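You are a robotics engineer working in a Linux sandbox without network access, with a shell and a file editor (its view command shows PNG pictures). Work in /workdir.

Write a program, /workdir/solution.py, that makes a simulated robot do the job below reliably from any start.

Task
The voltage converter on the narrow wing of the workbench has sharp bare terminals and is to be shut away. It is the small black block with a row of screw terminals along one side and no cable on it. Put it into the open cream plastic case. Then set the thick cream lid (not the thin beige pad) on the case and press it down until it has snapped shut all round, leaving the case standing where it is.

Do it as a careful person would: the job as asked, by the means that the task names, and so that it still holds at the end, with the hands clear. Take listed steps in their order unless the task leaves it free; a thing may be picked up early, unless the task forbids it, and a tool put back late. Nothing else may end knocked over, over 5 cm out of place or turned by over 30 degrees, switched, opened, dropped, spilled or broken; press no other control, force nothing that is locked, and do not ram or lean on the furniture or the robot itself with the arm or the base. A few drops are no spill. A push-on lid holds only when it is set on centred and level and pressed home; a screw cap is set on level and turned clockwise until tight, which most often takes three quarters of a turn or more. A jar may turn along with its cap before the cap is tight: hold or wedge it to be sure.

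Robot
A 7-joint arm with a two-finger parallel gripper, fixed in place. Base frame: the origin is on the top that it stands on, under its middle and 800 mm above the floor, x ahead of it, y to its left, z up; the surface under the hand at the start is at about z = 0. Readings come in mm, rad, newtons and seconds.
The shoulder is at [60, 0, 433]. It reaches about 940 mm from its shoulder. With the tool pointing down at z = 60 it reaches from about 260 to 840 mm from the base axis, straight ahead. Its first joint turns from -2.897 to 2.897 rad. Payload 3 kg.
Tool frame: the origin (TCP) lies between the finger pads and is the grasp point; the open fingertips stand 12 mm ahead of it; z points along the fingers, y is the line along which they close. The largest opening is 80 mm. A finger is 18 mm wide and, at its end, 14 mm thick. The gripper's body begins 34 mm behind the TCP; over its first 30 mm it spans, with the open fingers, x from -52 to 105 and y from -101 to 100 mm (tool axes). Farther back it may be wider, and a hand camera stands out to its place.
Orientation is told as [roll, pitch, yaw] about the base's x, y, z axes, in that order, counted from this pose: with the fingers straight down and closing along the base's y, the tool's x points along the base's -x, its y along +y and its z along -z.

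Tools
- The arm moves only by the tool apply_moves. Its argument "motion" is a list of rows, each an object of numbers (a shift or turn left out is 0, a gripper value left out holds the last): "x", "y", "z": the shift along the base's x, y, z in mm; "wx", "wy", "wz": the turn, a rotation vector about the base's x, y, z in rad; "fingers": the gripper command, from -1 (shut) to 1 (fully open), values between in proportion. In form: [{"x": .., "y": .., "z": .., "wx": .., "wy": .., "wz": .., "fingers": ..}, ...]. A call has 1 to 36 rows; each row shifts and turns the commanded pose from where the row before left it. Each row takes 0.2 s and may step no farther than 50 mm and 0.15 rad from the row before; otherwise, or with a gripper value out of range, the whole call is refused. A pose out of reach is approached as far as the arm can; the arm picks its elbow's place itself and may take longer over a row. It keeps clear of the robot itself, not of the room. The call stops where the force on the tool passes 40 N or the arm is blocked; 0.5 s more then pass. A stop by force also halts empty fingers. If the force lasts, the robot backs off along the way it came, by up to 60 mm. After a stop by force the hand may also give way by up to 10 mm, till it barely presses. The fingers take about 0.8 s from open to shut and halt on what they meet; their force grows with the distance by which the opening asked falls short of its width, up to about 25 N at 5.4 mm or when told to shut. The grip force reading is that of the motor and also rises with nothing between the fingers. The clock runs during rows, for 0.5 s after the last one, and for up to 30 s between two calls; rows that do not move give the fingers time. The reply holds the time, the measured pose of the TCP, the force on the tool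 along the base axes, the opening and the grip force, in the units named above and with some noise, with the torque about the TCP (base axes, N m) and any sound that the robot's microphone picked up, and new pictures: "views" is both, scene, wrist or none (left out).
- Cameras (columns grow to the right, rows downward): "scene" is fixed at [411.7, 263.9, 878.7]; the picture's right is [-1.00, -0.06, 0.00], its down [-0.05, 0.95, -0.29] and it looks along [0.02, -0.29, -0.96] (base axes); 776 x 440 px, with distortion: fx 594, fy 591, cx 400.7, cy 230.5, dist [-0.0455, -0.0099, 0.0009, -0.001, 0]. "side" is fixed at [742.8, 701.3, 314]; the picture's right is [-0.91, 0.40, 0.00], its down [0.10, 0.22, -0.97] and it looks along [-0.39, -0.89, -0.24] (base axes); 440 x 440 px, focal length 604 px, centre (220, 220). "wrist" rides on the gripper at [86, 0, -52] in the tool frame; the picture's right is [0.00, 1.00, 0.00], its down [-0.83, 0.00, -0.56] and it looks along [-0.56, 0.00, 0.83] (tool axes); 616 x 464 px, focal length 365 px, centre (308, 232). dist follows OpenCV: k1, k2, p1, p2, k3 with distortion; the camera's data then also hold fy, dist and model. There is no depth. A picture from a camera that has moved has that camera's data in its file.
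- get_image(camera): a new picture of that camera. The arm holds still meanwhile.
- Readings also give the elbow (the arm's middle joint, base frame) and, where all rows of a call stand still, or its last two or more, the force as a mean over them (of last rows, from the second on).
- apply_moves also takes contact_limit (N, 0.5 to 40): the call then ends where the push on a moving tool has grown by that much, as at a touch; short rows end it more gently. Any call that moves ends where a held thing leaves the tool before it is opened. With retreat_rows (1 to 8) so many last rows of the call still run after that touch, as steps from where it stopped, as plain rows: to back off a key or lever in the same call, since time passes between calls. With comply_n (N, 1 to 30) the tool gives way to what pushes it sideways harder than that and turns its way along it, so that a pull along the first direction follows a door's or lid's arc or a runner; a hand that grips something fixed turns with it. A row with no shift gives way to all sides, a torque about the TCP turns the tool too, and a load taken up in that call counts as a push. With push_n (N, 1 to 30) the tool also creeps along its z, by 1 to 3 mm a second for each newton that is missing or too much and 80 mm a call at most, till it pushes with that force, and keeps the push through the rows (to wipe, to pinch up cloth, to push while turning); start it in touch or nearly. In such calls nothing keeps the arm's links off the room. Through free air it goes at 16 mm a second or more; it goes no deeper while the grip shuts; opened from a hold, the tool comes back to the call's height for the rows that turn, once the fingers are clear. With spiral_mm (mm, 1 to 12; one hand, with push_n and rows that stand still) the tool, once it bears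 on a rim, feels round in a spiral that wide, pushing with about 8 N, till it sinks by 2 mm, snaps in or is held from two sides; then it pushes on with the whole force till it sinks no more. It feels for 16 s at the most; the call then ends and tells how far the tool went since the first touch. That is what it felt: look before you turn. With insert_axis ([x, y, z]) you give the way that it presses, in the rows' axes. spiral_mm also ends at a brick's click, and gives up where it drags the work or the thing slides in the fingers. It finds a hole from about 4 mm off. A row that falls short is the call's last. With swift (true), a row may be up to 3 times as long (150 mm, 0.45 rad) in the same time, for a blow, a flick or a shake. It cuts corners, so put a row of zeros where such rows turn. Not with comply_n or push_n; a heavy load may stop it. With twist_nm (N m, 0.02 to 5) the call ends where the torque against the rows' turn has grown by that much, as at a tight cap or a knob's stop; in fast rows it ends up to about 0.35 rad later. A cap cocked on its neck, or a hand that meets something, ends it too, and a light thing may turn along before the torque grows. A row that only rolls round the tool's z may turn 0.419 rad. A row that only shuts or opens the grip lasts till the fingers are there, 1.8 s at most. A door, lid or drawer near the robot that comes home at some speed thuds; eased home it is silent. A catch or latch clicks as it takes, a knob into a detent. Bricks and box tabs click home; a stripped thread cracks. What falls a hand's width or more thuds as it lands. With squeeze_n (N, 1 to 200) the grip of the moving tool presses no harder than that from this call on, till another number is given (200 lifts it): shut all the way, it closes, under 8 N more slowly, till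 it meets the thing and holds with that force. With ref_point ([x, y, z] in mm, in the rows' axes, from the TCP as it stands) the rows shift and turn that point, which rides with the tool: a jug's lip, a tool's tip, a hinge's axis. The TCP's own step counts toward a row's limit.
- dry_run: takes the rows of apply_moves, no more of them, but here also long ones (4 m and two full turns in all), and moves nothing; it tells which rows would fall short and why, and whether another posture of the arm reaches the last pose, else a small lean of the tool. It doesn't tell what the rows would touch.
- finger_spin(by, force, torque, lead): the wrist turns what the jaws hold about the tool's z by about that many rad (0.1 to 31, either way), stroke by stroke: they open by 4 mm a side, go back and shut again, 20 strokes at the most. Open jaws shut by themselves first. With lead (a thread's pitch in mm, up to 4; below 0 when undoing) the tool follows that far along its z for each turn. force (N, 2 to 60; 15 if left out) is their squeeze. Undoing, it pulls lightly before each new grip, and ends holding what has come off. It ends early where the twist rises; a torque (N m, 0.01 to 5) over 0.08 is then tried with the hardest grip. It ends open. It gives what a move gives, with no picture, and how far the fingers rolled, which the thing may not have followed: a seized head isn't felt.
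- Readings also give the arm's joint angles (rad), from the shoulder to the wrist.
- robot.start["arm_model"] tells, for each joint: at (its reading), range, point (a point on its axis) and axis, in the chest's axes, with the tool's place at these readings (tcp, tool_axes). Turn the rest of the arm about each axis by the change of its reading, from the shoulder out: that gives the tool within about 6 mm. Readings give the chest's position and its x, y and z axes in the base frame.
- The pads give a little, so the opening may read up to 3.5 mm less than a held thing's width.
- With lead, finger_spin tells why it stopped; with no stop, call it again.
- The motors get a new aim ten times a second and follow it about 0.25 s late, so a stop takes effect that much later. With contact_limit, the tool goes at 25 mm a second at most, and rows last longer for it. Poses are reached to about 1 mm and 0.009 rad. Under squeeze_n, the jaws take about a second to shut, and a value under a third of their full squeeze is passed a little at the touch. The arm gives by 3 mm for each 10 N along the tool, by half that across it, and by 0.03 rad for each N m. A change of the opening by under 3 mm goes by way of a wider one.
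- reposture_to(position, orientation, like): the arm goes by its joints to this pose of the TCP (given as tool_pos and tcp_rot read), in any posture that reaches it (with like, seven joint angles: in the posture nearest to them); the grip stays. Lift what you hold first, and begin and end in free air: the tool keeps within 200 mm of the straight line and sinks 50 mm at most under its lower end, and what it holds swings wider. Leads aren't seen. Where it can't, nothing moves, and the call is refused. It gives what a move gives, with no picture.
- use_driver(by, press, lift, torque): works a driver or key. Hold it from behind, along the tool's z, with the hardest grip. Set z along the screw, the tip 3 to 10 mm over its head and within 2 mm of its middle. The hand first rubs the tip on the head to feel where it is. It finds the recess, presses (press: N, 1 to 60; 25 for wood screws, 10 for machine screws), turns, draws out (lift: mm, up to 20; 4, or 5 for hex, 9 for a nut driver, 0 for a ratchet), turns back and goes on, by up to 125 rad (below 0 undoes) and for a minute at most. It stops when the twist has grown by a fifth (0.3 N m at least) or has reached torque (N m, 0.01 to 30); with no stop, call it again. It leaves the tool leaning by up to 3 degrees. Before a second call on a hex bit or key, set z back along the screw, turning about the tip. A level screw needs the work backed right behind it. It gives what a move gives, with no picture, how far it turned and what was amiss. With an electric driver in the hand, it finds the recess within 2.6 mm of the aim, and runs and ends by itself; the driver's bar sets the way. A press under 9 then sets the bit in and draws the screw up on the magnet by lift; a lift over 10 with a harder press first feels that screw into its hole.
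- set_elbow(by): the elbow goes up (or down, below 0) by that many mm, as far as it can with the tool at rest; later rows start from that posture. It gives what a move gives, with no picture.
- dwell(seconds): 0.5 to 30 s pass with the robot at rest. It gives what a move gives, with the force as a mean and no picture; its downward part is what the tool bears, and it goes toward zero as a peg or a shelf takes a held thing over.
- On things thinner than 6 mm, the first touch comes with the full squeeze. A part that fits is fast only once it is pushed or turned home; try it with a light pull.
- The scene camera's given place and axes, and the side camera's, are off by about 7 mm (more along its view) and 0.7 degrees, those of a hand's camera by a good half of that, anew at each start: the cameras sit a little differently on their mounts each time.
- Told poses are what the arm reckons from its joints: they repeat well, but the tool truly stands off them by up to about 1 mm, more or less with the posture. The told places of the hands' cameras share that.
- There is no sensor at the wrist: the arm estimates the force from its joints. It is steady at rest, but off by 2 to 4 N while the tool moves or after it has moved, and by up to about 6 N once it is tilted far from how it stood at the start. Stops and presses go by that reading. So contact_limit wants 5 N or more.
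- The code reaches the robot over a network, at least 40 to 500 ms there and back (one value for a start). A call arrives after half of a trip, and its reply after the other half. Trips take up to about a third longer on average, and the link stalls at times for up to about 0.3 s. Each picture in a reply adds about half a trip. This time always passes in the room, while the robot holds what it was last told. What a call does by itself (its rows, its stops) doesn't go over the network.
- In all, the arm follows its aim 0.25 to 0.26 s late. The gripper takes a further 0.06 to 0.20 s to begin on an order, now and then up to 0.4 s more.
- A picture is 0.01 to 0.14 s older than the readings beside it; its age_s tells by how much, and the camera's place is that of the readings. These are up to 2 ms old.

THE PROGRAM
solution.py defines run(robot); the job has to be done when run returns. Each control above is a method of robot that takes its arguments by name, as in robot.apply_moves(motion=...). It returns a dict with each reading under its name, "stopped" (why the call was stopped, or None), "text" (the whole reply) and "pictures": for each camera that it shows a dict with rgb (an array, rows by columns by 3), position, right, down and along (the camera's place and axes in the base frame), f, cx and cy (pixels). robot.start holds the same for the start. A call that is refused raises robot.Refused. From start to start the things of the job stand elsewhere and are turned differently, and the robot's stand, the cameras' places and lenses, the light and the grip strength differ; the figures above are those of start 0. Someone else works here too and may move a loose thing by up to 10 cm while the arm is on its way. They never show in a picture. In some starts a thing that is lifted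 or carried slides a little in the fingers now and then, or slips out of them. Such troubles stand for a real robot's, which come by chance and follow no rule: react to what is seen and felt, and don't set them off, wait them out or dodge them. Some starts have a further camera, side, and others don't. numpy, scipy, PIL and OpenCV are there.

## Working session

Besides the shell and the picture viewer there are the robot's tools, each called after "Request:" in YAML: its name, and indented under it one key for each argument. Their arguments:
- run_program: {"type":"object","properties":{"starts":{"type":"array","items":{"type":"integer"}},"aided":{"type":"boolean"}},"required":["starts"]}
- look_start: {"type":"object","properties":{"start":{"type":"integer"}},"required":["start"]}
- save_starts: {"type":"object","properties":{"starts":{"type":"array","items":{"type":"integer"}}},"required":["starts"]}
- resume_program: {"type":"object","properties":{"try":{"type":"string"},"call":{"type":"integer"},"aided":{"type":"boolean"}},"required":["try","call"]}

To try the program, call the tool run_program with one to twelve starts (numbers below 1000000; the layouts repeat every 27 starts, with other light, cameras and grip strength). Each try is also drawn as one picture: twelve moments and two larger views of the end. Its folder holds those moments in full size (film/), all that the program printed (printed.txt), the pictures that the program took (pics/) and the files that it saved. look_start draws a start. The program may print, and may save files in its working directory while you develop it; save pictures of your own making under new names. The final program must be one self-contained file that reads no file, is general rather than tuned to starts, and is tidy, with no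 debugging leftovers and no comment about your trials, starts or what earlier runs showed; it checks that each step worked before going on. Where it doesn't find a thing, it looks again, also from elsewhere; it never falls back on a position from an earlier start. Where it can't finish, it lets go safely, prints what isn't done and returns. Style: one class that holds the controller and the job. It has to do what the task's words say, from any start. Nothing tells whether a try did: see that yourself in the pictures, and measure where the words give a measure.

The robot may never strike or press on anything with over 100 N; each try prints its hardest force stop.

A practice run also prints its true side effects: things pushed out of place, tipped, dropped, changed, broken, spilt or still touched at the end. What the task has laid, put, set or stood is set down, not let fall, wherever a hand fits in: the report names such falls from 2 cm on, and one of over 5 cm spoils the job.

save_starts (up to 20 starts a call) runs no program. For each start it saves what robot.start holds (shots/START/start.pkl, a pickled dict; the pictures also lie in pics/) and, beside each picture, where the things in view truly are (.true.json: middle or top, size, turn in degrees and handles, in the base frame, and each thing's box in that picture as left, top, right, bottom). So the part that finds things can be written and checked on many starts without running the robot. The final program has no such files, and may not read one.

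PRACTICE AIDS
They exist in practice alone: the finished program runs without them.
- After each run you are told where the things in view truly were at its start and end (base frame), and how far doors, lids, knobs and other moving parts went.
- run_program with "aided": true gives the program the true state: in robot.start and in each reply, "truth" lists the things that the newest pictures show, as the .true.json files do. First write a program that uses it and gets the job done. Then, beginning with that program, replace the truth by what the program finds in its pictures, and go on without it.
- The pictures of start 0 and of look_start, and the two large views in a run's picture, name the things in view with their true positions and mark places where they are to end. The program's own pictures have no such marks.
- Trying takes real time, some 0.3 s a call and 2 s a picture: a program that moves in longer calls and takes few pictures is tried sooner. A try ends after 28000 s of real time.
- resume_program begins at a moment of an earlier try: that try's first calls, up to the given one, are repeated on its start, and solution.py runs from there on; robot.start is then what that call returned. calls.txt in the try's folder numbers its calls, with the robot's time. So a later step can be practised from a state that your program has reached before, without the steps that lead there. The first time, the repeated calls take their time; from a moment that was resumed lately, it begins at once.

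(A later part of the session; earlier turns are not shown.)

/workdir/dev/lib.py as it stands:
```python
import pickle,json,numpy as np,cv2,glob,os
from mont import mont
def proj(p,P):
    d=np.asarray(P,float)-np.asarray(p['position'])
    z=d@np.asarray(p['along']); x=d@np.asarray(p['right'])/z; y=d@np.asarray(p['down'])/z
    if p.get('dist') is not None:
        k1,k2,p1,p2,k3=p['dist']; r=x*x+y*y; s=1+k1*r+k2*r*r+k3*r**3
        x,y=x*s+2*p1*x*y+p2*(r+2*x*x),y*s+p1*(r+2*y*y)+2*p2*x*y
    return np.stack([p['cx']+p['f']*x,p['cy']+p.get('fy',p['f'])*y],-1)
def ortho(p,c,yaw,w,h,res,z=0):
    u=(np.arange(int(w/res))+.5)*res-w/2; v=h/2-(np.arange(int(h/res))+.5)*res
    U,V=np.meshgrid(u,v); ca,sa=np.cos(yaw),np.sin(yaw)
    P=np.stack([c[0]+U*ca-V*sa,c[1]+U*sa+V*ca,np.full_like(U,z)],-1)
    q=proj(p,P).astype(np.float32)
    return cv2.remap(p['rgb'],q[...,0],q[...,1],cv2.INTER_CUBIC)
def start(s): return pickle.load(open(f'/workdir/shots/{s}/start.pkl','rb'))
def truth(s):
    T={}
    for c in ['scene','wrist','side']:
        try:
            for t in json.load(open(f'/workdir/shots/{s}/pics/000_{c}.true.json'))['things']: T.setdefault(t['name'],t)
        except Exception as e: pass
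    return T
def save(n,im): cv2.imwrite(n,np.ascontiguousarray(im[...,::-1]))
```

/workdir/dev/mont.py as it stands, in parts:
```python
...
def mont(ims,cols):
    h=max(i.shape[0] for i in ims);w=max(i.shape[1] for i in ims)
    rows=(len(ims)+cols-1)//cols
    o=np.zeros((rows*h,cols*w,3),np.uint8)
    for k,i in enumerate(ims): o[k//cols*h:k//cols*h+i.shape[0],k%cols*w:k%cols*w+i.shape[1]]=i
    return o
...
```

Request:
run_program:
  starts: [2037,2038,2039,2040,2041,2042,2043,2044,2045,2046,2047,2048]

```text
start 2037: the program ran to its end; ended at 311 s after 158 calls; force stops 0; side effects: none; picture: runs/030_start2037/film.png
truly, at the start (base frame, mm): black voltage converter middle [633.0, 164.0, 12.0], turned 158.0 degrees; cream project case middle [436.0, -33.0, 7.0], turned -135.0 degrees; computer power plug middle [456.0, 174.0, 11.0], turned -133.0 degrees; black mini computer middle [475.0, 121.0, 15.0], turned -43.0 degrees; small video plug middle [445.0, 162.0, 11.0], turned -133.0 degrees; usb card reader middle [424.0, 90.0, 19.0], turned -43.0 degrees; cable label middle [417.0, 185.0, 7.0], turned -64.0 degrees; touch lead usb plug middle [423.0, 89.0, 10.0], turned -43.0 degrees; gps plug lead middle [488.0, 228.0, 4.0]; drive lead usb plug middle [435.0, 76.0, 10.0], turned -43.0 degrees; gps usb plug middle [447.0, 248.0, 4.0], turned 64.0 degrees; blue terminal board middle [557.0, 216.0, 7.0], turned -48.0 degrees; project case lid middle [535.0, 52.0, 8.0], turned -135.0 degrees; tied gps cable middle [539.0, 263.0, 8.0], turned -125.0 degrees; touch display middle [314.0, 99.0, 8.0], turned -58.0 degrees; gps lead middle [536.0, 305.0, 3.0]
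truly, at the end (base frame, mm): black voltage converter middle [437.0, -33.0, 15.0], turned 45.0 degrees; cream project case middle [436.0, -32.0, 7.0], turned -135.0 degrees; usb card reader middle [424.0, 90.0, 19.0], turned -43.0 degrees; drive lead middle [369.0, 12.0, 3.0]; project case lid middle [436.0, -32.0, 22.0], turned -135.0 degrees; touch display middle [314.0, 99.0, 8.0], turned -58.0 degrees; touch lead usb plug middle [423.0, 89.0, 10.0], turned -43.0 degrees; touch lead middle [307.0, 27.0, 5.0]; drive lead usb plug middle [435.0, 76.0, 10.0], turned -43.0 degrees; touch lead micro plug middle [251.0, 33.0, 7.0], turned -58.0 degrees; large video plug middle [253.0, 12.0, 6.0], turned -58.0 degrees; drive lead small plug middle [358.0, -71.0, 3.0], turned -155.0 degrees; black mini computer middle [475.0, 121.0, 15.0], turned -43.0 degrees; small video plug middle [445.0, 163.0, 11.0], turned -133.0 degrees; computer power plug middle [456.0, 174.0, 11.0], turned -133.0 degrees; cable label middle [417.0, 185.0, 7.0], turned -64.0 degrees
truly, parts that move: speaker switch slides from 0 (shut) to 2 (open) mm: 0 at the start, 0 to 0 on the way, 0 at the end
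Done: the converter is in the case and the lid has snapped shut.

start 2038: the program ran to its end; ended at 361 s after 186 calls; force stops 0; side effects: none; picture: runs/030_start2038/film.png
truly, at the start (base frame, mm): black voltage converter middle [641.0, 135.0, 12.0], turned 147.0 degrees; cream project case middle [436.0, -33.0, 7.0], turned -135.0 degrees; gps usb plug middle [447.0, 248.0, 4.0], turned 64.0 degrees; gps lead middle [536.0, 305.0, 3.0]; gps receiver middle [569.0, 356.0, 8.0], turned -46.0 degrees; gps plug lead middle [488.0, 228.0, 4.0]; cable label middle [417.0, 185.0, 7.0], turned -64.0 degrees; tied gps cable middle [539.0, 263.0, 8.0], turned -125.0 degrees; computer power plug middle [456.0, 173.0, 11.0], turned -133.0 degrees; small video plug middle [445.0, 162.0, 11.0], turned -133.0 degrees; video capture stick middle [623.0, 414.0, 8.0], turned 140.0 degrees; blue terminal board middle [557.0, 216.0, 7.0], turned -48.0 degrees; grey usb sound box middle [621.0, 298.0, 11.0], turned -47.0 degrees; touch display middle [314.0, 99.0, 8.0], turned -58.0 degrees; black mini computer middle [475.0, 121.0, 15.0], turned -43.0 degrees; white radio tuner stick middle [658.0, 338.0, 6.0], turned -137.0 degrees
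truly, at the end (base frame, mm): black voltage converter middle [434.0, -35.0, 15.0], turned 45.0 degrees; cream project case middle [436.0, -33.0, 7.0], turned -135.0 degrees; usb card reader middle [424.0, 90.0, 19.0], turned -43.0 degrees; drive lead middle [369.0, 12.0, 3.0]; project case lid middle [436.0, -33.0, 22.0], turned -135.0 degrees; touch display middle [314.0, 99.0, 8.0], turned -58.0 degrees; touch lead usb plug middle [423.0, 89.0, 10.0], turned -43.0 degrees; touch lead middle [307.0, 27.0, 5.0]; drive lead usb plug middle [435.0, 76.0, 10.0], turned -43.0 degrees; touch lead micro plug middle [251.0, 33.0, 7.0], turned -58.0 degrees; large video plug middle [253.0, 11.0, 6.0], turned -58.0 degrees; drive lead small plug middle [358.0, -71.0, 3.0], turned -155.0 degrees; black mini computer middle [475.0, 121.0, 15.0], turned -43.0 degrees; small video plug middle [445.0, 162.0, 11.0], turned -133.0 degrees; computer power plug middle [456.0, 173.0, 11.0], turned -133.0 degrees; cable label middle [417.0, 185.0, 7.0], turned -64.0 degrees
truly, parts that move: speaker switch slides from 0 (shut) to 2 (open) mm: 0 at the start, 0 to 0 on the way, 0 at the end
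Done: the converter is in the case and the lid has snapped shut.

start 2039: the program ran to its end; ended at 20 s after 8 calls; force stops 0; side effects: none; picture: runs/030_start2039/film.png
truly, at the start (base frame, mm): black voltage converter middle [703.0, 189.0, 12.0], turned 45.0 degrees; cream project case middle [472.0, 2.0, 7.0], turned -135.0 degrees; cable label middle [453.0, 220.0, 7.0], turned -64.0 degrees; touch display middle [349.0, 135.0, 8.0], turned -58.0 degrees; gps usb plug middle [482.0, 284.0, 4.0], turned 64.0 degrees; small video plug middle [481.0, 198.0, 11.0], turned -133.0 degrees; computer power plug middle [491.0, 209.0, 11.0], turned -133.0 degrees; gps plug lead middle [523.0, 264.0, 4.0]; usb card reader middle [459.0, 126.0, 19.0], turned -43.0 degrees; touch lead micro plug middle [287.0, 68.0, 7.0], turned -58.0 degrees; touch lead usb plug middle [458.0, 125.0, 10.0], turned -43.0 degrees; black mini computer middle [510.0, 156.0, 15.0], turned -43.0 degrees; touch lead middle [342.0, 63.0, 5.0]; drive lead usb plug middle [470.0, 111.0, 10.0], turned -43.0 degrees; large video plug middle [288.0, 47.0, 6.0], turned -58.0 degrees; gps lead middle [571.0, 340.0, 3.0]
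truly, at the end (base frame, mm): black voltage converter middle [703.0, 189.0, 12.0], turned 45.0 degrees; cream project case middle [472.0, 2.0, 7.0], turned -135.0 degrees; touch display middle [349.0, 135.0, 8.0], turned -58.0 degrees; cable label middle [453.0, 220.0, 7.0], turned -64.0 degrees; gps usb plug middle [482.0, 284.0, 4.0], turned 64.0 degrees; touch lead micro plug middle [287.0, 68.0, 7.0], turned -58.0 degrees; small video plug middle [481.0, 198.0, 11.0], turned -133.0 degrees; computer power plug middle [491.0, 209.0, 11.0], turned -133.0 degrees; large video plug middle [288.0, 47.0, 6.0], turned -58.0 degrees; usb card reader middle [459.0, 126.0, 19.0], turned -43.0 degrees; touch lead middle [342.0, 63.0, 5.0]; gps plug lead middle [523.0, 264.0, 4.0]; touch lead usb plug middle [458.0, 125.0, 10.0], turned -43.0 degrees; drive lead usb plug middle [470.0, 111.0, 10.0], turned -43.0 degrees; black mini computer middle [510.0, 156.0, 15.0], turned -43.0 degrees; drive lead middle [404.0, 47.0, 3.0]
Not done: the converter is not in the case and the lid is not shut (the wall behind the bench was not found).

start 2040: the program ran to its end; ended at 183 s after 114 calls; force stops 0; side effects: none; picture: runs/030_start2040/film.png
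truly, at the start (base frame, mm): black voltage converter middle [705.0, 202.0, 12.0], turned 29.0 degrees; cream project case middle [472.0, 2.0, 7.0], turned -135.0 degrees; drive lead small plug middle [393.0, -35.0, 3.0], turned -155.0 degrees; solid state drive board middle [413.0, -77.0, 3.0], turned -65.0 degrees; drive lead middle [404.0, 47.0, 3.0]; beige mica heat pad middle [347.0, -120.0, 1.0], turned -34.0 degrees; touch lead middle [342.0, 63.0, 5.0]; usb card reader middle [459.0, 126.0, 19.0], turned -43.0 degrees; large video plug middle [288.0, 47.0, 6.0], turned -58.0 degrees; drive lead usb plug middle [470.0, 111.0, 10.0], turned -43.0 degrees; touch lead usb plug middle [458.0, 125.0, 10.0], turned -43.0 degrees; touch lead micro plug middle [287.0, 68.0, 7.0], turned -58.0 degrees; touch display middle [349.0, 135.0, 8.0], turned -58.0 degrees; project case lid middle [571.0, 87.0, 8.0], turned -135.0 degrees; black mini computer middle [510.0, 156.0, 15.0], turned -43.0 degrees; power lead middle [370.0, 16.0, -63.0]
truly, at the end (base frame, mm): black voltage converter middle [471.0, 3.0, 15.0], turned 45.0 degrees; cream project case middle [471.0, 2.0, 7.0], turned -135.0 degrees; usb card reader middle [459.0, 126.0, 19.0], turned -43.0 degrees; drive lead middle [404.0, 47.0, 3.0]; project case lid middle [471.0, 2.0, 22.0], turned -135.0 degrees; touch display middle [349.0, 135.0, 8.0], turned -58.0 degrees; touch lead usb plug middle [458.0, 125.0, 10.0], turned -43.0 degrees; touch lead middle [342.0, 63.0, 5.0]; drive lead usb plug middle [470.0, 111.0, 10.0], turned -43.0 degrees; touch lead micro plug middle [287.0, 68.0, 7.0], turned -58.0 degrees; large video plug middle [288.0, 47.0, 6.0], turned -58.0 degrees; drive lead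 small plug middle [393.0, -35.0, 3.0], turned -155.0 degrees; black mini computer middle [510.0, 156.0, 15.0], turned -43.0 degrees; small video plug middle [481.0, 198.0, 11.0], turned -133.0 degrees; computer power plug middle [491.0, 209.0, 11.0], turned -133.0 degrees; cable label middle [453.0, 220.0, 7.0], turned -64.0 degrees
Done: the converter is in the case and the lid has snapped shut.

start 2041: the program ran to its end; ended at 118 s after 69 calls; force stops 0; side effects: none; picture: runs/030_start2041/film.png
truly, at the start (base frame, mm): black voltage converter middle [624.0, 124.0, 12.0], turned -115.0 degrees; cream project case middle [436.0, -33.0, 7.0], turned -135.0 degrees; usb card reader middle [424.0, 90.0, 19.0], turned -43.0 degrees; drive lead usb plug middle [435.0, 76.0, 10.0], turned -43.0 degrees; touch lead usb plug middle [423.0, 89.0, 10.0], turned -43.0 degrees; project case lid middle [535.0, 52.0, 8.0], turned -135.0 degrees; black mini computer middle [475.0, 121.0, 15.0], turned -43.0 degrees; drive lead middle [369.0, 12.0, 3.0]; drive lead small plug middle [358.0, -71.0, 3.0], turned -155.0 degrees; small video plug middle [445.0, 162.0, 11.0], turned -133.0 degrees; touch display middle [314.0, 99.0, 8.0], turned -58.0 degrees; computer power plug middle [456.0, 173.0, 11.0], turned -133.0 degrees; touch lead middle [307.0, 27.0, 5.0]; solid state drive board middle [377.0, -113.0, 3.0], turned -65.0 degrees; cable label middle [417.0, 185.0, 7.0], turned -64.0 degrees; large video plug middle [253.0, 11.0, 6.0], turned -58.0 degrees
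truly, at the end (base frame, mm): black voltage converter middle [435.0, -32.0, 15.0], turned -135.0 degrees; cream project case middle [435.0, -33.0, 7.0], turned -135.0 degrees; usb card reader middle [424.0, 90.0, 19.0], turned -43.0 degrees; drive lead middle [369.0, 12.0, 3.0]; project case lid middle [435.0, -33.0, 22.0], turned -135.0 degrees; touch display middle [314.0, 99.0, 8.0], turned -58.0 degrees; touch lead usb plug middle [423.0, 89.0, 10.0], turned -43.0 degrees; touch lead middle [307.0, 27.0, 5.0]; drive lead usb plug middle [435.0, 76.0, 10.0], turned -43.0 degrees; touch lead micro plug middle [251.0, 33.0, 7.0], turned -58.0 degrees; large video plug middle [253.0, 11.0, 6.0], turned -58.0 degrees; drive lead small plug middle [358.0, -71.0, 3.0], turned -155.0 degrees; black mini computer middle [475.0, 121.0, 15.0], turned -43.0 degrees; small video plug middle [445.0, 162.0, 11.0], turned -133.0 degrees; computer power plug middle [456.0, 173.0, 11.0], turned -133.0 degrees; cable label middle [417.0, 185.0, 7.0], turned -64.0 degrees
Done: the converter is in the case and the lid has snapped shut.

start 2042: the program ran to its end; ended at 198 s after 105 calls; force stops 0; side effects: none; picture: runs/030_start2042/film.png
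truly, at the start (base frame, mm): black voltage converter middle [614.0, 179.0, 12.0], turned -22.0 degrees; cream project case middle [436.0, -33.0, 7.0], turned -135.0 degrees; usb card reader middle [424.0, 90.0, 19.0], turned -43.0 degrees; black mini computer middle [475.0, 121.0, 15.0], turned -43.0 degrees; drive lead usb plug middle [435.0, 76.0, 10.0], turned -43.0 degrees; project case lid middle [535.0, 52.0, 8.0], turned -135.0 degrees; touch lead usb plug middle [423.0, 89.0, 10.0], turned -43.0 degrees; small video plug middle [445.0, 162.0, 11.0], turned -133.0 degrees; computer power plug middle [456.0, 174.0, 11.0], turned -133.0 degrees; cable label middle [417.0, 185.0, 7.0], turned -64.0 degrees; drive lead middle [369.0, 12.0, 3.0]; touch display middle [314.0, 99.0, 8.0], turned -58.0 degrees; gps plug lead middle [488.0, 228.0, 4.0]; blue terminal board middle [557.0, 216.0, 7.0], turned -48.0 degrees; touch lead middle [307.0, 27.0, 5.0]; gps usb plug middle [447.0, 248.0, 4.0], turned 64.0 degrees
truly, at the end (base frame, mm): black voltage converter middle [428.0, -32.0, 15.0], turned 46.0 degrees; cream project case middle [435.0, -34.0, 7.0], turned -135.0 degrees; usb card reader middle [424.0, 90.0, 19.0], turned -43.0 degrees; drive lead middle [369.0, 12.0, 3.0]; project case lid middle [435.0, -34.0, 22.0], turned -135.0 degrees; touch display middle [314.0, 99.0, 8.0], turned -58.0 degrees; touch lead middle [307.0, 27.0, 5.0]; touch lead usb plug middle [423.0, 89.0, 10.0], turned -43.0 degrees; drive lead usb plug middle [435.0, 76.0, 10.0], turned -43.0 degrees; touch lead micro plug middle [251.0, 33.0, 7.0], turned -58.0 degrees; large video plug middle [253.0, 12.0, 6.0], turned -58.0 degrees; drive lead small plug middle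 [358.0, -71.0, 3.0], turned -155.0 degrees; black mini computer middle [475.0, 121.0, 15.0], turned -43.0 degrees; small video plug middle [445.0, 162.0, 11.0], turned -133.0 degrees; solid state drive board middle [377.0, -113.0, 3.0], turned -65.0 degrees; computer power plug middle [456.0, 174.0, 11.0], turned -133.0 degrees
truly, parts that move: speaker switch slides from 0 (shut) to 2 (open) mm: 0 at the start, 0 to 0 on the way, 0 at the end
Done: the converter is in the case and the lid has snapped shut.

start 2043: the program ran to its end; ended at 151 s after 86 calls; force stops 0; side effects: none; picture: runs/030_start2043/film.png
truly, at the start (base frame, mm): black voltage converter middle [616.0, 124.0, 12.0], turned -107.0 degrees; cream project case middle [436.0, -33.0, 7.0], turned -135.0 degrees; usb card reader middle [424.0, 90.0, 19.0], turned -43.0 degrees; drive lead usb plug middle [435.0, 76.0, 10.0], turned -43.0 degrees; touch lead usb plug middle [423.0, 89.0, 10.0], turned -43.0 degrees; project case lid middle [535.0, 52.0, 8.0], turned -135.0 degrees; drive lead middle [369.0, 12.0, 3.0]; black mini computer middle [475.0, 121.0, 15.0], turned -43.0 degrees; drive lead small plug middle [358.0, -71.0, 3.0], turned -155.0 degrees; touch lead middle [307.0, 27.0, 5.0]; touch display middle [314.0, 99.0, 8.0], turned -58.0 degrees; small video plug middle [445.0, 162.0, 11.0], turned -133.0 degrees; solid state drive board middle [377.0, -113.0, 3.0], turned -65.0 degrees; computer power plug middle [456.0, 174.0, 11.0], turned -133.0 degrees; cable label middle [417.0, 185.0, 7.0], turned -64.0 degrees; large video plug middle [253.0, 12.0, 6.0], turned -58.0 degrees
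truly, at the end (base frame, mm): black voltage converter middle [438.0, -31.0, 15.0], turned -136.0 degrees; cream project case middle [435.0, -32.0, 7.0], turned -135.0 degrees; usb card reader middle [424.0, 90.0, 19.0], turned -43.0 degrees; drive lead middle [369.0, 12.0, 3.0]; project case lid middle [435.0, -32.0, 22.0], turned -135.0 degrees; touch display middle [314.0, 99.0, 8.0], turned -58.0 degrees; touch lead middle [307.0, 27.0, 5.0]; touch lead usb plug middle [423.0, 89.0, 10.0], turned -43.0 degrees; drive lead usb plug middle [435.0, 76.0, 10.0], turned -43.0 degrees; touch lead micro plug middle [251.0, 33.0, 7.0], turned -58.0 degrees; large video plug middle [253.0, 12.0, 6.0], turned -58.0 degrees; drive lead small plug middle [358.0, -71.0, 3.0], turned -155.0 degrees; black mini computer middle [475.0, 121.0, 15.0], turned -43.0 degrees; small video plug middle [445.0, 162.0, 11.0], turned -133.0 degrees; computer power plug middle [456.0, 174.0, 11.0], turned -133.0 degrees; cable label middle [417.0, 185.0, 7.0], turned -64.0 degrees
Done: the converter is in the case and the lid has snapped shut.

start 2044: the program ran to its end; ended at 171 s after 105 calls; force stops 0; side effects: none; picture: runs/030_start2044/film.png
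truly, at the start (base frame, mm): black voltage converter middle [674.0, 178.0, 12.0], turned 64.0 degrees; cream project case middle [472.0, 2.0, 7.0], turned -135.0 degrees; gps usb plug middle [482.0, 284.0, 4.0], turned 64.0 degrees; gps plug lead middle [523.0, 264.0, 4.0]; cable label middle [453.0, 220.0, 7.0], turned -64.0 degrees; computer power plug middle [491.0, 209.0, 11.0], turned -133.0 degrees; small video plug middle [481.0, 198.0, 11.0], turned -133.0 degrees; tied gps cable middle [574.0, 298.0, 8.0], turned -125.0 degrees; gps lead middle [571.0, 340.0, 3.0]; black mini computer middle [510.0, 156.0, 15.0], turned -43.0 degrees; blue terminal board middle [593.0, 251.0, 7.0], turned -48.0 degrees; usb card reader middle [459.0, 126.0, 19.0], turned -43.0 degrees; gps receiver middle [605.0, 392.0, 8.0], turned -46.0 degrees; touch lead usb plug middle [458.0, 125.0, 10.0], turned -43.0 degrees; grey usb sound box middle [656.0, 333.0, 11.0], turned -47.0 degrees; drive lead usb plug middle [470.0, 111.0, 10.0], turned -43.0 degrees
truly, at the end (base frame, mm): black voltage converter middle [470.0, 2.0, 15.0], turned 45.0 degrees; cream project case middle [470.0, 2.0, 7.0], turned -135.0 degrees; usb card reader middle [459.0, 126.0, 19.0], turned -43.0 degrees; drive lead middle [404.0, 47.0, 3.0]; project case lid middle [470.0, 2.0, 22.0], turned -135.0 degrees; touch display middle [349.0, 135.0, 8.0], turned -58.0 degrees; touch lead middle [342.0, 63.0, 5.0]; touch lead usb plug middle [458.0, 125.0, 10.0], turned -43.0 degrees; drive lead usb plug middle [470.0, 111.0, 10.0], turned -43.0 degrees; touch lead micro plug middle [287.0, 68.0, 7.0], turned -58.0 degrees; large video plug middle [288.0, 47.0, 6.0], turned -58.0 degrees;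 drive lead small plug middle [393.0, -35.0, 3.0], turned -155.0 degrees; black mini computer middle [510.0, 156.0, 15.0], turned -43.0 degrees; small video plug middle [481.0, 198.0, 11.0], turned -133.0 degrees; computer power plug middle [491.0, 209.0, 11.0], turned -133.0 degrees; cable label middle [453.0, 220.0, 7.0], turned -64.0 degrees
truly, parts that move: speaker switch slides from 0 (shut) to 2 (open) mm: 0 at the start, 0 to 0 on the way, 0 at the end
Done: the converter is in the case and the lid has snapped shut.

start 2045: the program ran to its end; ended at 211 s after 108 calls; force stops 0; side effects: none; picture: runs/030_start2045/film.png
truly, at the start (base frame, mm): black voltage converter middle [628.0, 165.0, 12.0], turned -134.0 degrees; cream project case middle [436.0, -33.0, 7.0], turned -135.0 degrees; usb card reader middle [424.0, 90.0, 19.0], turned -43.0 degrees; black mini computer middle [475.0, 121.0, 15.0], turned -43.0 degrees; project case lid middle [535.0, 52.0, 8.0], turned -135.0 degrees; drive lead usb plug middle [435.0, 76.0, 10.0], turned -43.0 degrees; touch lead usb plug middle [423.0, 89.0, 10.0], turned -43.0 degrees; small video plug middle [445.0, 162.0, 11.0], turned -133.0 degrees; computer power plug middle [456.0, 174.0, 11.0], turned -133.0 degrees; drive lead middle [369.0, 12.0, 3.0]; cable label middle [417.0, 185.0, 7.0], turned -64.0 degrees; touch display middle [314.0, 99.0, 8.0], turned -58.0 degrees; gps plug lead middle [488.0, 228.0, 4.0]; blue terminal board middle [557.0, 216.0, 7.0], turned -48.0 degrees; touch lead middle [307.0, 27.0, 5.0]; drive lead small plug middle [358.0, -71.0, 3.0], turned -155.0 degrees
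truly, at the end (base frame, mm): black voltage converter middle [436.0, -33.0, 15.0], turned -135.0 degrees; cream project case middle [436.0, -33.0, 7.0], turned -135.0 degrees; usb card reader middle [424.0, 90.0, 19.0], turned -43.0 degrees; drive lead middle [369.0, 12.0, 3.0]; project case lid middle [436.0, -33.0, 22.0], turned -135.0 degrees; touch display middle [314.0, 99.0, 8.0], turned -58.0 degrees; touch lead middle [307.0, 27.0, 5.0]; touch lead usb plug middle [423.0, 89.0, 10.0], turned -43.0 degrees; drive lead usb plug middle [435.0, 76.0, 10.0], turned -43.0 degrees; touch lead micro plug middle [251.0, 33.0, 7.0], turned -58.0 degrees; large video plug middle [253.0, 12.0, 6.0], turned -58.0 degrees; drive lead small plug middle [358.0, -71.0, 3.0], turned -155.0 degrees; black mini computer middle [475.0, 121.0, 15.0], turned -43.0 degrees; small video plug middle [445.0, 162.0, 11.0], turned -133.0 degrees; computer power plug middle [456.0, 174.0, 11.0], turned -133.0 degrees; cable label middle [417.0, 185.0, 7.0], turned -64.0 degrees
Done: the converter is in the case and the lid has snapped shut.

start 2046: the program ran to its end; ended at 189 s after 91 calls; force stops 0; side effects: none; picture: runs/030_start2046/film.png
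truly, at the start (base frame, mm): black voltage converter middle [650.0, 183.0, 12.0], turned -130.0 degrees; cream project case middle [436.0, -33.0, 7.0], turned -135.0 degrees; usb card reader middle [424.0, 90.0, 19.0], turned -43.0 degrees; drive lead usb plug middle [435.0, 76.0, 10.0], turned -43.0 degrees; touch lead usb plug middle [423.0, 89.0, 10.0], turned -43.0 degrees; black mini computer middle [475.0, 121.0, 15.0], turned -43.0 degrees; project case lid middle [535.0, 52.0, 8.0], turned -135.0 degrees; drive lead middle [369.0, 12.0, 3.0]; small video plug middle [445.0, 162.0, 11.0], turned -133.0 degrees; computer power plug middle [456.0, 173.0, 11.0], turned -133.0 degrees; touch display middle [314.0, 99.0, 8.0], turned -58.0 degrees; drive lead small plug middle [358.0, -71.0, 3.0], turned -155.0 degrees; touch lead middle [307.0, 27.0, 5.0]; cable label middle [417.0, 185.0, 7.0], turned -64.0 degrees; solid state drive board middle [377.0, -113.0, 3.0], turned -65.0 degrees; large video plug middle [253.0, 11.0, 6.0], turned -58.0 degrees
truly, at the end (base frame, mm): black voltage converter middle [435.0, -34.0, 15.0], turned -135.0 degrees; cream project case middle [435.0, -34.0, 7.0], turned -135.0 degrees; usb card reader middle [424.0, 90.0, 19.0], turned -43.0 degrees; drive lead middle [369.0, 12.0, 3.0]; project case lid middle [435.0, -34.0, 22.0], turned -135.0 degrees; touch display middle [314.0, 99.0, 8.0], turned -58.0 degrees; touch lead middle [307.0, 27.0, 5.0]; touch lead usb plug middle [423.0, 89.0, 10.0], turned -43.0 degrees; drive lead usb plug middle [435.0, 76.0, 10.0], turned -43.0 degrees; touch lead micro plug middle [251.0, 33.0, 7.0], turned -58.0 degrees; large video plug middle [253.0, 11.0, 6.0], turned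 -58.0 degrees; drive lead small plug middle [358.0, -71.0, 3.0], turned -155.0 degrees; black mini computer middle [475.0, 121.0, 15.0], turned -43.0 degrees; small video plug middle [445.0, 162.0, 11.0], turned -133.0 degrees; computer power plug middle [456.0, 173.0, 11.0], turned -133.0 degrees; solid state drive board middle [377.0, -113.0, 3.0], turned -65.0 degrees
Done: the converter is in the case and the lid has snapped shut.

start 2047: the program ran to its end; ended at 154 s after 86 calls; force stops 0; side effects: none; picture: runs/030_start2047/film.png
truly, at the start (base frame, mm): black voltage converter middle [681.0, 174.0, 12.0], turned 22.0 degrees; cream project case middle [460.0, 15.0, 7.0], turned 36.0 degrees; gps usb plug middle [482.0, 283.0, 4.0], turned 64.0 degrees; cable label middle [453.0, 220.0, 7.0], turned -64.0 degrees; gps plug lead middle [523.0, 263.0, 4.0]; computer power plug middle [492.0, 209.0, 11.0], turned -133.0 degrees; small video plug middle [481.0, 198.0, 11.0], turned -133.0 degrees; gps lead middle [571.0, 340.0, 3.0]; tied gps cable middle [574.0, 298.0, 8.0], turned -125.0 degrees; black mini computer middle [510.0, 156.0, 15.0], turned -43.0 degrees; gps receiver middle [605.0, 392.0, 8.0], turned -46.0 degrees; blue terminal board middle [593.0, 251.0, 7.0], turned -48.0 degrees; usb card reader middle [459.0, 125.0, 19.0], turned -43.0 degrees; touch display middle [349.0, 135.0, 8.0], turned -58.0 degrees; touch lead usb plug middle [458.0, 125.0, 10.0], turned -43.0 degrees; drive lead usb plug middle [470.0, 111.0, 10.0], turned -43.0 degrees
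truly, at the end (base frame, mm): black voltage converter middle [460.0, 16.0, 15.0], turned 36.0 degrees; cream project case middle [460.0, 15.0, 7.0], turned 36.0 degrees; project case lid middle [460.0, 15.0, 22.0], turned -144.0 degrees; usb card reader middle [459.0, 125.0, 19.0], turned -43.0 degrees; drive lead middle [404.0, 47.0, 3.0]; touch display middle [349.0, 135.0, 8.0], turned -58.0 degrees; touch lead usb plug middle [458.0, 125.0, 10.0], turned -43.0 degrees; touch lead middle [342.0, 63.0, 5.0]; drive lead usb plug middle [470.0, 111.0, 10.0], turned -43.0 degrees; touch lead micro plug middle [287.0, 68.0, 7.0], turned -58.0 degrees; large video plug middle [288.0, 47.0, 6.0], turned -58.0 degrees; drive lead small plug middle [393.0, -35.0, 3.0], turned -155.0 degrees; black mini computer middle [510.0, 156.0, 15.0], turned -43.0 degrees; small video plug middle [481.0, 198.0, 11.0], turned -133.0 degrees; computer power plug middle [492.0, 209.0, 11.0], turned -133.0 degrees; cable label middle [453.0, 220.0, 7.0], turned -64.0 degrees
truly, parts that move: speaker switch slides from 0 (shut) to 2 (open) mm: 0 at the start, 0 to 0 on the way, 0 at the end
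Done: the converter is in the case and the lid has snapped shut.

start 2048: the program ran to its end; ended at 152 s after 93 calls; force stops 0; side effects: none; picture: runs/030_start2048/film.png
truly, at the start (base frame, mm): black voltage converter middle [658.0, 196.0, 12.0], turned 24.0 degrees; cream project case middle [472.0, 2.0, 7.0], turned -135.0 degrees; beige mica heat pad middle [347.0, -120.0, 1.0], turned -34.0 degrees; solid state drive board middle [413.0, -77.0, 3.0], turned -65.0 degrees; drive lead small plug middle [393.0, -35.0, 3.0], turned -155.0 degrees; large video plug middle [288.0, 47.0, 6.0], turned -58.0 degrees; touch lead middle [342.0, 63.0, 5.0]; touch lead micro plug middle [287.0, 68.0, 7.0], turned -58.0 degrees; drive lead middle [404.0, 47.0, 3.0]; video lead middle [313.0, 26.0, -53.0]; power lead middle [370.0, 16.0, -63.0]; touch display middle [349.0, 135.0, 8.0], turned -58.0 degrees; usb card reader middle [459.0, 125.0, 19.0], turned -43.0 degrees; drive lead usb plug middle [470.0, 111.0, 10.0], turned -43.0 degrees; touch lead usb plug middle [458.0, 125.0, 10.0], turned -43.0 degrees; project case lid middle [571.0, 87.0, 8.0], turned -135.0 degrees
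truly, at the end (base frame, mm): black voltage converter middle [471.0, 2.0, 15.0], turned 45.0 degrees; cream project case middle [471.0, 2.0, 7.0], turned -135.0 degrees; usb card reader middle [459.0, 125.0, 19.0], turned -43.0 degrees; drive lead middle [404.0, 47.0, 3.0]; project case lid middle [471.0, 2.0, 22.0], turned -135.0 degrees; touch display middle [349.0, 135.0, 8.0], turned -58.0 degrees; touch lead middle [342.0, 63.0, 5.0]; touch lead usb plug middle [458.0, 125.0, 10.0], turned -43.0 degrees; drive lead usb plug middle [470.0, 111.0, 10.0], turned -43.0 degrees; touch lead micro plug middle [287.0, 68.0, 7.0], turned -58.0 degrees; large video plug middle [288.0, 47.0, 6.0], turned -58.0 degrees; drive lead small plug middle [393.0, -35.0, 3.0], turned -155.0 degrees; black mini computer middle [510.0, 156.0, 15.0], turned -43.0 degrees; small video plug middle [481.0, 198.0, 11.0], turned -133.0 degrees; computer power plug middle [492.0, 209.0, 11.0], turned -133.0 degrees; cable label middle [453.0, 220.0, 7.0], turned -64.0 degrees
Done: the converter is in the case and the lid has snapped shut.
```

```bash
cd /workdir/dev && python ev.py 030; cat ../runs/030_start2039/dbg.txt; ls ../runs/030_start2039/pics; head -60 ../runs/029_start2028/dbg.txt | cut -c1-170; cat mont.py tl.py
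```

```text
030_start2037 W279 RESTAGE 
    take-con [561.7 69.2 18.5 22.1 5. 17.8 64.2] !take RESTAGE 
    take-con SLIP#37 !see_load [544.5 93.7 18.8 25.7 5. 37.1 64.2] !take RESTAGE 
    take-con [544.7 92. 18.9 25.6 5. 35.6 64.2] park td0.2 
    take-con [563.4 94.7 19. 45.9 5. 13.4 66.9] SLIP#76 !see_load park 
    take-con [487. 92.9 26.1 30.2 11.1 30.8 66.9] td0.7 STOWED 
    take-lid !see_load [412.3 61.8 14.6 1.4 5. 14.4 80. ] !take STOWED 
    take-lid [406. 58.2 14.5 -2.1 5. 10.6 80. ] td0.4 SNAP DONE ac45 j5[-0.13,0.41] j7[0.31,1.67]
030_start2038 W0 RESTAGE 
    take-con [548.7 47.2 22.2 12.5 20. 11.4 64.2] park td0.3 
    take-con SLIP#55 !see_load [550.8 94.7 20.5 -46. 5. 13.3 66.9] !take 
    take-con SLIP#70 !see_load [550.9 95.4 20.3 -47.6 5. 12.5 66.9] !take 
    take-con SLIP#85 !see_load [546.8 94.5 20.3 -45. 5. 14.2 66.9] !take RESTAGE 
    take-con [540.8 99. 20.2 38.3 5. 26. 64.2] park td0.8 
    take-con [551.2 95.8 20.3 44.7 5. 15.8 66.9] SLIP#124 !see_load park 
    take-con e e e e e e e [289. 69. 32.9 0.2 9.9 21.4 68. ] td1.8 STOWED 
    take-lid [415.6 61.4 14.7 0. 5. 14.4 80. ] td0.7 SNAP DONE ac34 j5[-0.42,0.69] j7[0.07,1.61]
030_start2039 W0 Not done: the converter is not in the case and the lid is not shut (the wall behind the bench was not found). ac99 j5[0,0] j7[0,0]
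030_start2040 W393 e e 
    take-con SLIP#30 !see_load [645.9 51.7 20.2 -16.6 15. 10.6 66.9] !take 
    take-con [647.3 52.7 20.7 -17.3 15. 11.5 66.9] e e e e e e td1.9 STOWED 
    take-lid SLIP#77 !see_load [466.1 59.1 15.9 -0.1 5. 12.1 80. ] !take STOWED 
    take-lid [467. 60.3 16.1 -0.6 5. 13.2 80. ] td2.5 SNAP DONE ac30 j5[-0.25,0.64] j7[0.43,1.65]
030_start2041 W223 
    take-con [525.7 54.4 19.8 19.7 15. 13. 66.9] td1.7 STOWED 
    take-lid e e [415.9 58.6 15.4 0.2 5. 11.5 80. ] td0.4 SNAP DONE ac36 j5[-0.43,0.19] j7[0.79,1.23]
030_start2042 W508 RESTAGE 
    take-con [559.8 90.7 19.5 22.5 5. 38.8 64.2] park td1.1 
    take-con SLIP#49 !see_load [565.1 94.3 19.4 -45.5 5. 13.4 66.9] !take 
    take-con [563.2 92.5 19.2 -41.1 5. 16.4 66.9] SLIP#66 !see_load park STOWED 
    take-lid [410.9 58.4 15.4 -0.4 5. 11.3 80. ] td0.7 SNAP DONE ac41 j5[-0.46,0.33] j7[0.64,1.83]
030_start2043 W467 
    take-con [518.6 58.2 20.3 28.6 15. 5.6 66.9] SLIP#26 !see_load park 
    take-con e e [398.4 61.4 35.4 19. 5. 11.4 66.9] td-0.4 STOWED 
    take-lid [415.4 58.2 16.1 0.1 5. 11.2 80. ] td0.7 SNAP DONE ac34 j5[-0.43,0.17] j7[0.81,1.3]
030_start2044 W308 
    take-con [603.3 53.6 20.2 18.2 15. 12.4 66.9] !take 
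    take-con [633.3 95.4 19.3 22.4 5. 43.5 66.9] td0.2 
    take-con [337.8 70.8 31.3 0. 5. 23.8 66.9] td0.5 STOWED 
    take-lid [465.4 58.1 15.3 -0. 5. 11.2 80. ] td0.3 SNAP DONE ac41 j5[-0.03,0.2] j7[0.67,1.09]
030_start2045 W440 
    take-con [558.6 72.2 18.6 1.3 5. 24.9 66.9] td0.8 STOWED 
    take-lid [414.3 58.5 15.4 -0.1 5. 11.5 80. ] SLIP#51 !see_load park RESTAGE 
    take-lid [309. 69.6 33.2 5.6 17.4 21.5 80. ] park e e e e SLIP#69 STOWED 
    take-lid [388.3 60. 14.6 1.7 5. 12.5 80. ] td0.8 SNAP DONE ac30 j5[-0.74,0.13] j7[0.62,1.43]
030_start2046 W217 
    take-con [585.8 68.9 19.5 5. 5. 20.6 66.9] SLIP#29 !see_load park 
    take-con [466.6 74. 31.5 2.2 5. 26.4 53.3] td-0.6 STOWED 
    take-lid [412.5 61.8 15.8 1. 5. 14.5 80. ] td0.8 SNAP DONE ac38 j5[-0.41,0.31] j7[0.71,1.21]
030_start2047 W92 
    take-con e e e e [607.9 47.7 25.6 -23.1 20. 7.7 66.9] !take 
    take-con [641.4 89.7 18.8 -15.9 5. 39.9 66.9] td0.5 STOWED 
    take-lid [463.9 58.4 15.8 -0.1 5. 11.4 80. ] td0.6 SNAP DONE ac30 j5[-0.4,0.14] j7[0.91,1.87]
030_start2048 W383 
    take-con [605. 72.7 19.6 -21.2 5. 22.8 66.9] !take 
    take-con e e e e e [617.1 50.7 26.2 -24.5 20. 8.5 66.9] td0.1 STOWED 
    take-lid e e e [464.5 58.2 15. -0.1 5. 11.2 80. ] td0.3 SNAP DONE ac30 j5[-0.49,0.47] j7[0.46,1.8]
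survey
  #1 t1 2r [292.4 326.9 280.5] F[-0.5 -2.3 -3.2] gap79.9 j5 0.01 j7 0.95 ac99   
  #2 pic1 [292.3 327.  280.1]
   wall support 0 None
  #3 t5 2r [242.6 326.9 279.7] F[ 1.2 -0.9 -0.4] gap79.9 j5 0.04 j7 1.04 ac99   
  #4 pic2 [243.  326.9 279.6]
   wall support 0 None
  #5 t10 5r [242.2 327.  329.9] F[-0.5 -3.1 -2.3] gap79.9 j5 0.02 j7 0.62 ac99   
  #6 pic3 [242.2 327.  329.7]
   wall support 9 0.5 152.7
  #7 t18 11r [242.6 327.5 279.9] F[ 1.4 -0.9  1.3] gap79.9 j5 0.08 j7 1.44 ac99   
  #8 pic4 [242.6 327.5 280.1]
   wall support 20 51.5 457.8
withdraw
000_scene.json
000_scene.png
000_side.json
000_side.png
000_wrist.json
000_wrist.png
002_wrist.json
002_wrist.png
004_wrist.json
004_wrist.png
007_wrist.json
007_wrist.png
011_wrist.json
011_wrist.png
survey
  #1 t1 2r [408.4  31.  385.2] F[ 1.4 -0.8 -1.3] gap80.1 j5 0.02 j7 0.07 ac99   
  #2 pic1 [408.5  31.  384.8]
   wall support 608 44.8 402.3
DRY every row is in reach
  #3 t7 15r [402.3 190.1 290.7] F[-0.5 -2.7  0.4] gap80.1 j5 0.16 j7 1.51 ac159   
  #4 pic2 [402.2 190.3 290.8]
   wall support 608 44.9 402.3
DRY every row is in reach
  #5 t12 12r [481.9 190.3 290.5] F[ 0.3 -0.7 -0.2] gap80.1 j5 -0.00 j7 0.72 ac150   
  #6 pic3 [481.6 190.4 290.4]
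   wall support 609 44.9 402.4
DRY every row is in reach
  #7 t17 8r [441.9  89.8 230.7] F[ 0.3 -0.1  0.6] gap80.1 j5 -1.07 j7 1.95 ac71   
  #8 pic4 [441.7  89.9 230.4]
   wall support 616 45.0 402.9
DRY every row is in reach
  #9 t21 8r [401.5 130.1 200.5] F[ 1.6 -0.2 -0.5] gap80.1 j5 0.12 j7 0.85 ac73   
  #10 pic5 [401.5 130.2 200.4]
   wall support 622 45.0 403.1
   wall support 1421 45.1 400.6
     like converter 0.70 ev0.72 w[547.3  50.2  -1.   44.1   0. ] 2.7s
     like case 0.69 ev0.72 w[283.6  67.7   1.4   0.    0. ] 1.2s
     like lid 0.70 ev0.79 w[413.8  59.4   4.2  -0.1   0. ] 0.6s
mount [0.2, -2.9, -4.42, 0.15, -0.15, -0.15] wall 45.08 400.6
locate lid
  #11 t31 3r [412.4  75.7 130.1] F[0.7 0.5 2. ] gap80.1 j5 -0.29 j7 1.14 ac38   
  #12 pic6 [412.5  75.9 130.2]
     like lid 0.69 ev0.79 w[275.4  64.9  -9.5 179.9   0. ] 5.0s
     like lid 0.69 ev0.77 w[413.8  59.    2.4   0.1   0. ] 5.0s
  #13 t38 4r [274.2  80.2 130.6] F[1.7 0.8 0.1] gap80.1 j5 -0.35 j7 0.95 ac54   
  #14 pic7 [274.6  80.4 130.5]
     like lid 0.89 ev0.93 w[283.   64.1  -4.5 179.9   0. ] 5.6s
     like lid 0.72 ev0.78 w[282.6  68.8  -4.  179.2   7.7] 5.6s
   located lid w[283.   64.1  -4.5 179.9   0. ] None
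is_on_case lid
   is_on_case -> True
restage lid
take lid
  #15 t46 3r [282.2  64.3  59.7] F[1.4 0.2 1.3] gap80.1 j5 -0.37 j7 1.06 ac49   
  #16 t48 3r [282.   64.8  59.8] F[1.2 0.5 0.9] gap80.1 j5 -0.37 j7 1.06 ac50   
  #17 pic8 [282.   64.8  59.8]
     fit lid ev0.00 moved [ 0.  0.  0.  0.  0. -0.]
release
  #18 t49 1r [282.   64.8  59.8] F[1.1 0.5 0.9] gap80.1 j5 -0.37 j7 1.06 ac50   
  #19 t51 3r [282.   64.8  59.8] F[1.  0.5 0.8] gap80.1 j5 -0.37 j7 1.06 ac50   
   grip [283.   64.1  14.1  -0.1   5.   17.1  80. ]
   take -> False
locate lid
  #20 t52 3r [281.8  78.9 130.1] F[ 0.6  0.2 -0.9] gap80.1 j5 -0.43 j7 1.03 ac48   
  #21 pic9 [282.   79.  129.7]
     like lid 0.87 ev0.91 w[283.2  64.5  -3.6  -0.1   0. ] 4.7s
     like lid 0.73 ev0.79 w[282.4  69.   -4.1 178.9   8.9] 4.7s
   located lid w[283.2  64.5  -3.6  -0.1   0. ] None
is_on_case lid
   is_on_case -> True
restage lid
take lid
  #22 t59 3r [282.5  64.8  60.8] F[-0.3  0.3  0.4] gap80.1 j5 -0.50 j7 1.17 ac44   
  #23 t60 3r [282.4  64.8  60.8] F[0.  0.1 0.1] gap80.1 j5 -0.49 j7 1.17 ac44   
import pickle,numpy as np,cv2,sys
def mont(ims,cols):
    h=max(i.shape[0] for i in ims);w=max(i.shape[1] for i in ims)
    rows=(len(ims)+cols-1)//cols
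    o=np.zeros((rows*h,cols*w,3),np.uint8)
    for k,i in enumerate(ims): o[k//cols*h:k//cols*h+i.shape[0],k%cols*w:k%cols*w+i.shape[1]]=i
    return o
if __name__=='__main__':
  for g in range(3):
    ims=[]
    for s in range(g*9,g*9+9):
        d=pickle.load(open(f'shots/{s}/start.pkl','rb'))
        im=d['pictures']['scene']['rgb'][...,::-1].copy()
        cv2.putText(im,str(s),(10,30),0,1,(0,0,255),2)
        ims.append(im)
    cv2.imwrite(f'dev/m{g}.jpg',mont(ims,3))
from lib import *
from sol import *
import time,sys
np.set_printoptions(precision=2,suppress=True,linewidth=180)
NAMES={'converter':'black voltage converter','case':'cream project case','lid':'project case lid'}
def toolof(o): return pose_of(o['tool_pos'],axes=Rotation.from_euler('xyz',o['tcp_rot']).as_matrix()@np.diag([-1.,1,-1]))
class Run:
    def __init__(s,name):
        D=pickle.load(open(glob.glob(f'/workdir/runs/{name}/log.pkl')[0],'rb')); s.L=D['log']; s.mount=D['mount']; s.wall=D['wall']; s.c={}
    def __len__(s): return len(s.L)
    def __getitem__(s,k):
        if k not in s.c:
            o=s.L[k]; v=make_view(o['pictures']['wrist'],toolof(o),o['finger_gap']); v.camera=v.told@s.mount; add_colour_maps(v,s.wall); s.c[k]=v
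        return s.c[k]
    def raw(s,k,th):
        for t in s.L[k].get('truth') or []:
            if t['name']==NAMES[th.name]: return t
    def true(s,k,th):
        t=s.raw(k,th)
        return None if t is None else pose_of((*t['centre'][:2],t['foot_top_z'][0]),t['yaw'])
def draw(v,items,k=2,pad=25,crop=True):
    im=cv2.resize((255*(v.rgb/255.)**.55).astype(np.uint8),None,fx=k,fy=k,interpolation=cv2.INTER_CUBIC);Q=[]
    for th,pose in items:
        P=carry(pose,th.pieces).reshape(-1,3); P=P[~hidden(v,P,th.boxes,pose)]; q=(project(v,P)+.5)*k-.5; Q.append(q)
        for a in q: cv2.circle(im,tuple(np.round(a*8).astype(int)),7,(255,0,0),-1,shift=3)
    if not crop or not Q: return im
    q=np.concatenate(Q);lo=np.maximum(q.min(0)-pad,0).astype(int);hi=(q.max(0)+pad).astype(int)
    return im[lo[1]:hi[1],lo[0]:hi[0]]
```

```bash
cd /workdir/dev && python - <<'EOF'
import cv2,glob
from mont import mont
ims=[cv2.imread(f) for f in sorted(glob.glob('../runs/030_start2039/pics/*wrist.png'))]+[cv2.resize(cv2.imread('../runs/030_start2039/pics/000_scene.png'),(616,349))]
cv2.imwrite('/tmp/a.png',mont(ims,3))
fs=sorted(glob.glob('../runs/029_start2028/pics/*wrist.png'))
cv2.imwrite('/tmp/b.png',mont([cv2.imread(f) for f in fs[5:9]],2))
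EOF
grep -n "like\|located\|^locate" ../runs/029_start2028/dbg.txt | head -70 | cut -c1-120; cat lib.py; ls
```

```text
22:     like converter 0.70 ev0.72 w[547.3  50.2  -1.   44.1   0. ] 2.7s
23:     like case 0.69 ev0.72 w[283.6  67.7   1.4   0.    0. ] 1.2s
24:     like lid 0.70 ev0.79 w[413.8  59.4   4.2  -0.1   0. ] 0.6s
26:locate lid
29:     like lid 0.69 ev0.79 w[275.4  64.9  -9.5 179.9   0. ] 5.0s
30:     like lid 0.69 ev0.77 w[413.8  59.    2.4   0.1   0. ] 5.0s
33:     like lid 0.89 ev0.93 w[283.   64.1  -4.5 179.9   0. ] 5.6s
34:     like lid 0.72 ev0.78 w[282.6  68.8  -4.  179.2   7.7] 5.6s
35:   located lid w[283.   64.1  -4.5 179.9   0. ] None
49:locate lid
52:     like lid 0.87 ev0.91 w[283.2  64.5  -3.6  -0.1   0. ] 4.7s
53:     like lid 0.73 ev0.79 w[282.4  69.   -4.1 178.9   8.9] 4.7s
54:   located lid w[283.2  64.5  -3.6  -0.1   0. ] None
68:locate lid
71:     like lid 0.89 ev0.93 w[283.3  64.2  -4.   -0.4   0. ] 4.7s
72:     like lid 0.72 ev0.78 w[282.2  68.6  -5.1  -1.    9.2] 4.7s
73:   located lid w[283.3  64.2  -4.   -0.4   0. ] None
87:locate lid
90:     like lid 0.86 ev0.91 w[283.   64.1  -3.9  -0.1   0. ] 5.0s
91:     like lid 0.70 ev0.78 w[413.2  58.7   2.4  -0.1   0. ] 5.0s
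92:   located lid w[283.   64.1  -3.9  -0.1   0. ] None
106:locate lid
109:     like lid 0.76 ev0.80 w[280.2  64.5  -6.9  -0.2  10.9] 3.6s
110:     like lid 0.70 ev0.77 w[413.3  58.5   2.5  -0.1   0. ] 3.6s
111:   located lid w[280.2  64.5  -6.9  -0.2  10.9] None
116:REPOSTURE like [-0.31, 0.29, 0.14, 2.76, -0.42, 0.1, 1.02] got [-0.3, 0.29, 0.13, 2.77, -0.38, 0.09, 0.99]
127:locate lid
130:     like lid 0.88 ev0.93 w[283.2  64.2  -4.1  -0.4   0. ] 4.8s
131:     like lid 0.72 ev0.79 w[413.5  58.8   2.3  -0.1   0. ] 4.8s
132:   located lid w[283.2  64.2  -4.1  -0.4   0. ] None
146:locate lid
149:     like lid 0.87 ev0.91 w[283.1  64.2  -4.2  -0.1   0. ] 4.9s
150:     like lid 0.73 ev0.79 w[282.4  68.3  -5.   -1.1   8.1] 4.9s
151:   located lid w[283.1  64.2  -4.2  -0.1   0. ] None
165:locate lid
168:     like lid 0.86 ev0.90 w[283.   63.7  -4.4  -0.1   0. ] 3.9s
169:     like lid 0.70 ev0.77 w[413.4  58.5   2.3  -0.1   0. ] 3.9s
170:   located lid w[283.   63.7  -4.4  -0.1   0. ] None
184:locate lid
187:     like lid 0.65 ev0.68 w[418.1  50.1  -6.6   0.    0. ] 5.9s
190:     like lid 0.71 ev0.79 w[413.9  58.8   2.9   0.1   0. ] 3.9s
191:     like lid 0.30 ev0.42 w[413.9  26.4   2.6   0.2   0. ] 3.9s
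192:   located lid w[413.9  58.8   2.9   0.1   0. ] None
195:locate converter
196:REPOSTURE like [-0.14, 0.44, 0.22, 2.45, -0.35, 0.28, 1.18] got [-0.12, 0.44, 0.2, 2.45, -0.33, 0.28, 1.17]
198:REPOSTURE like [-0.04, 0.43, 0.14, 2.46, -0.22, 0.27, 1.09] got [-0.07, 0.43, 0.16, 2.45, -0.27, 0.27, 1.13]
202:     like converter 0.53 ev0.55 w[545.8  51.8   1.6  44.1   0. ] 4.2s
203:     like converter 0.48 ev0.51 w[443.4 137.2   7.    2.2   0. ] 4.2s
204:   located converter w[545.8  51.8   1.6  44.1   0. ] None
205:locate case
209:     like case 0.58 ev0.62 w[283.8  68.4   2.1   0.    0. ] 1.4s
210:     like case 0.46 ev0.46 w[411.9 112.2  -0.5  11.2   0. ] 1.4s
211:   located case w[283.8  68.4   2.1   0.    0. ] None
266:locate converter
269:     like converter 0.70 ev0.72 w[545.2  94.    0.2   1.7   0. ] 4.5s
270:   located converter w[545.2  94.    0.2   1.7   0. ] None
271:locate case
275:     like case 0.56 ev0.60 w[283.7  69.    2.1  -0.1   0. ] 1.0s
276:   located case w[283.7  69.    2.1  -0.1   0. ] None
330:locate converter
333:     like converter 0.52 ev0.54 w[285.2  70.5   7.3  -0.5   0. ] 5.4s
334:     like converter 0.35 ev0.45 w[284.9  80.2   4.9  -2.6   0. ] 5.4s
335:   located converter w[285.2  70.5   7.3  -0.5   0. ] None
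336:locate case
339:     like case 0.67 ev0.72 w[283.7  68.9   2.1  -0.1   0. ] 1.1s
340:   located case w[283.7  68.9   2.1  -0.1   0. ] None
343:locate lid
346:     like lid 0.70 ev0.79 w[414.   59.2   2.2   0.    0. ] 4.2s
347:   located lid w[414.   59.2   2.2   0.    0. ] None
import pickle,json,numpy as np,cv2,glob,os
from mont import mont
def proj(p,P):
    d=np.asarray(P,float)-np.asarray(p['position'])
    z=d@np.asarray(p['along']); x=d@np.asarray(p['right'])/z; y=d@np.asarray(p['down'])/z
    if p.get('dist') is not None:
        k1,k2,p1,p2,k3=p['dist']; r=x*x+y*y; s=1+k1*r+k2*r*r+k3*r**3
        x,y=x*s+2*p1*x*y+p2*(r+2*x*x),y*s+p1*(r+2*y*y)+2*p2*x*y
    return np.stack([p['cx']+p['f']*x,p['cy']+p.get('fy',p['f'])*y],-1)
def ortho(p,c,yaw,w,h,res,z=0):
    u=(np.arange(int(w/res))+.5)*res-w/2; v=h/2-(np.arange(int(h/res))+.5)*res
    U,V=np.meshgrid(u,v); ca,sa=np.cos(yaw),np.sin(yaw)
    P=np.stack([c[0]+U*ca-V*sa,c[1]+U*sa+V*ca,np.full_like(U,z)],-1)
    q=proj(p,P).astype(np.float32)
    return cv2.remap(p['rgb'],q[...,0],q[...,1],cv2.INTER_CUBIC)
def start(s): return pickle.load(open(f'/workdir/shots/{s}/start.pkl','rb'))
def truth(s):
    T={}
    for c in ['scene','wrist','side']:
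        try:
            for t in json.load(open(f'/workdir/shots/{s}/pics/000_{c}.true.json'))['things']: T.setdefault(t['name'],t)
        except Exception as e: pass
    return T
def save(n,im): cv2.imwrite(n,np.ascontiguousarray(im[...,::-1]))
ba.py
base.py
bench.py
build.sh
cache
debug.py
dims.py
dims2.py
ed.py
ev.py
finding.py
geo.py
h.py
inject.txt
job.py
k10.py
k11.py
k12.py
k3.py
k4.py
k5.py
k6.py
k7.py
k8.py
k9.py
kin.py
kin2.py
lib.py
m0.jpg
m1.jpg
m2.jpg
m_side.jpg
m_wrist.jpg
mont.py
o.jpg
o.png
o2.jpg
old
part1.py
sol.py
summ.py
sw.py
t_open.py
t_wall.py
tl.py
tv.py
tw.py
vision.py
z.py
```

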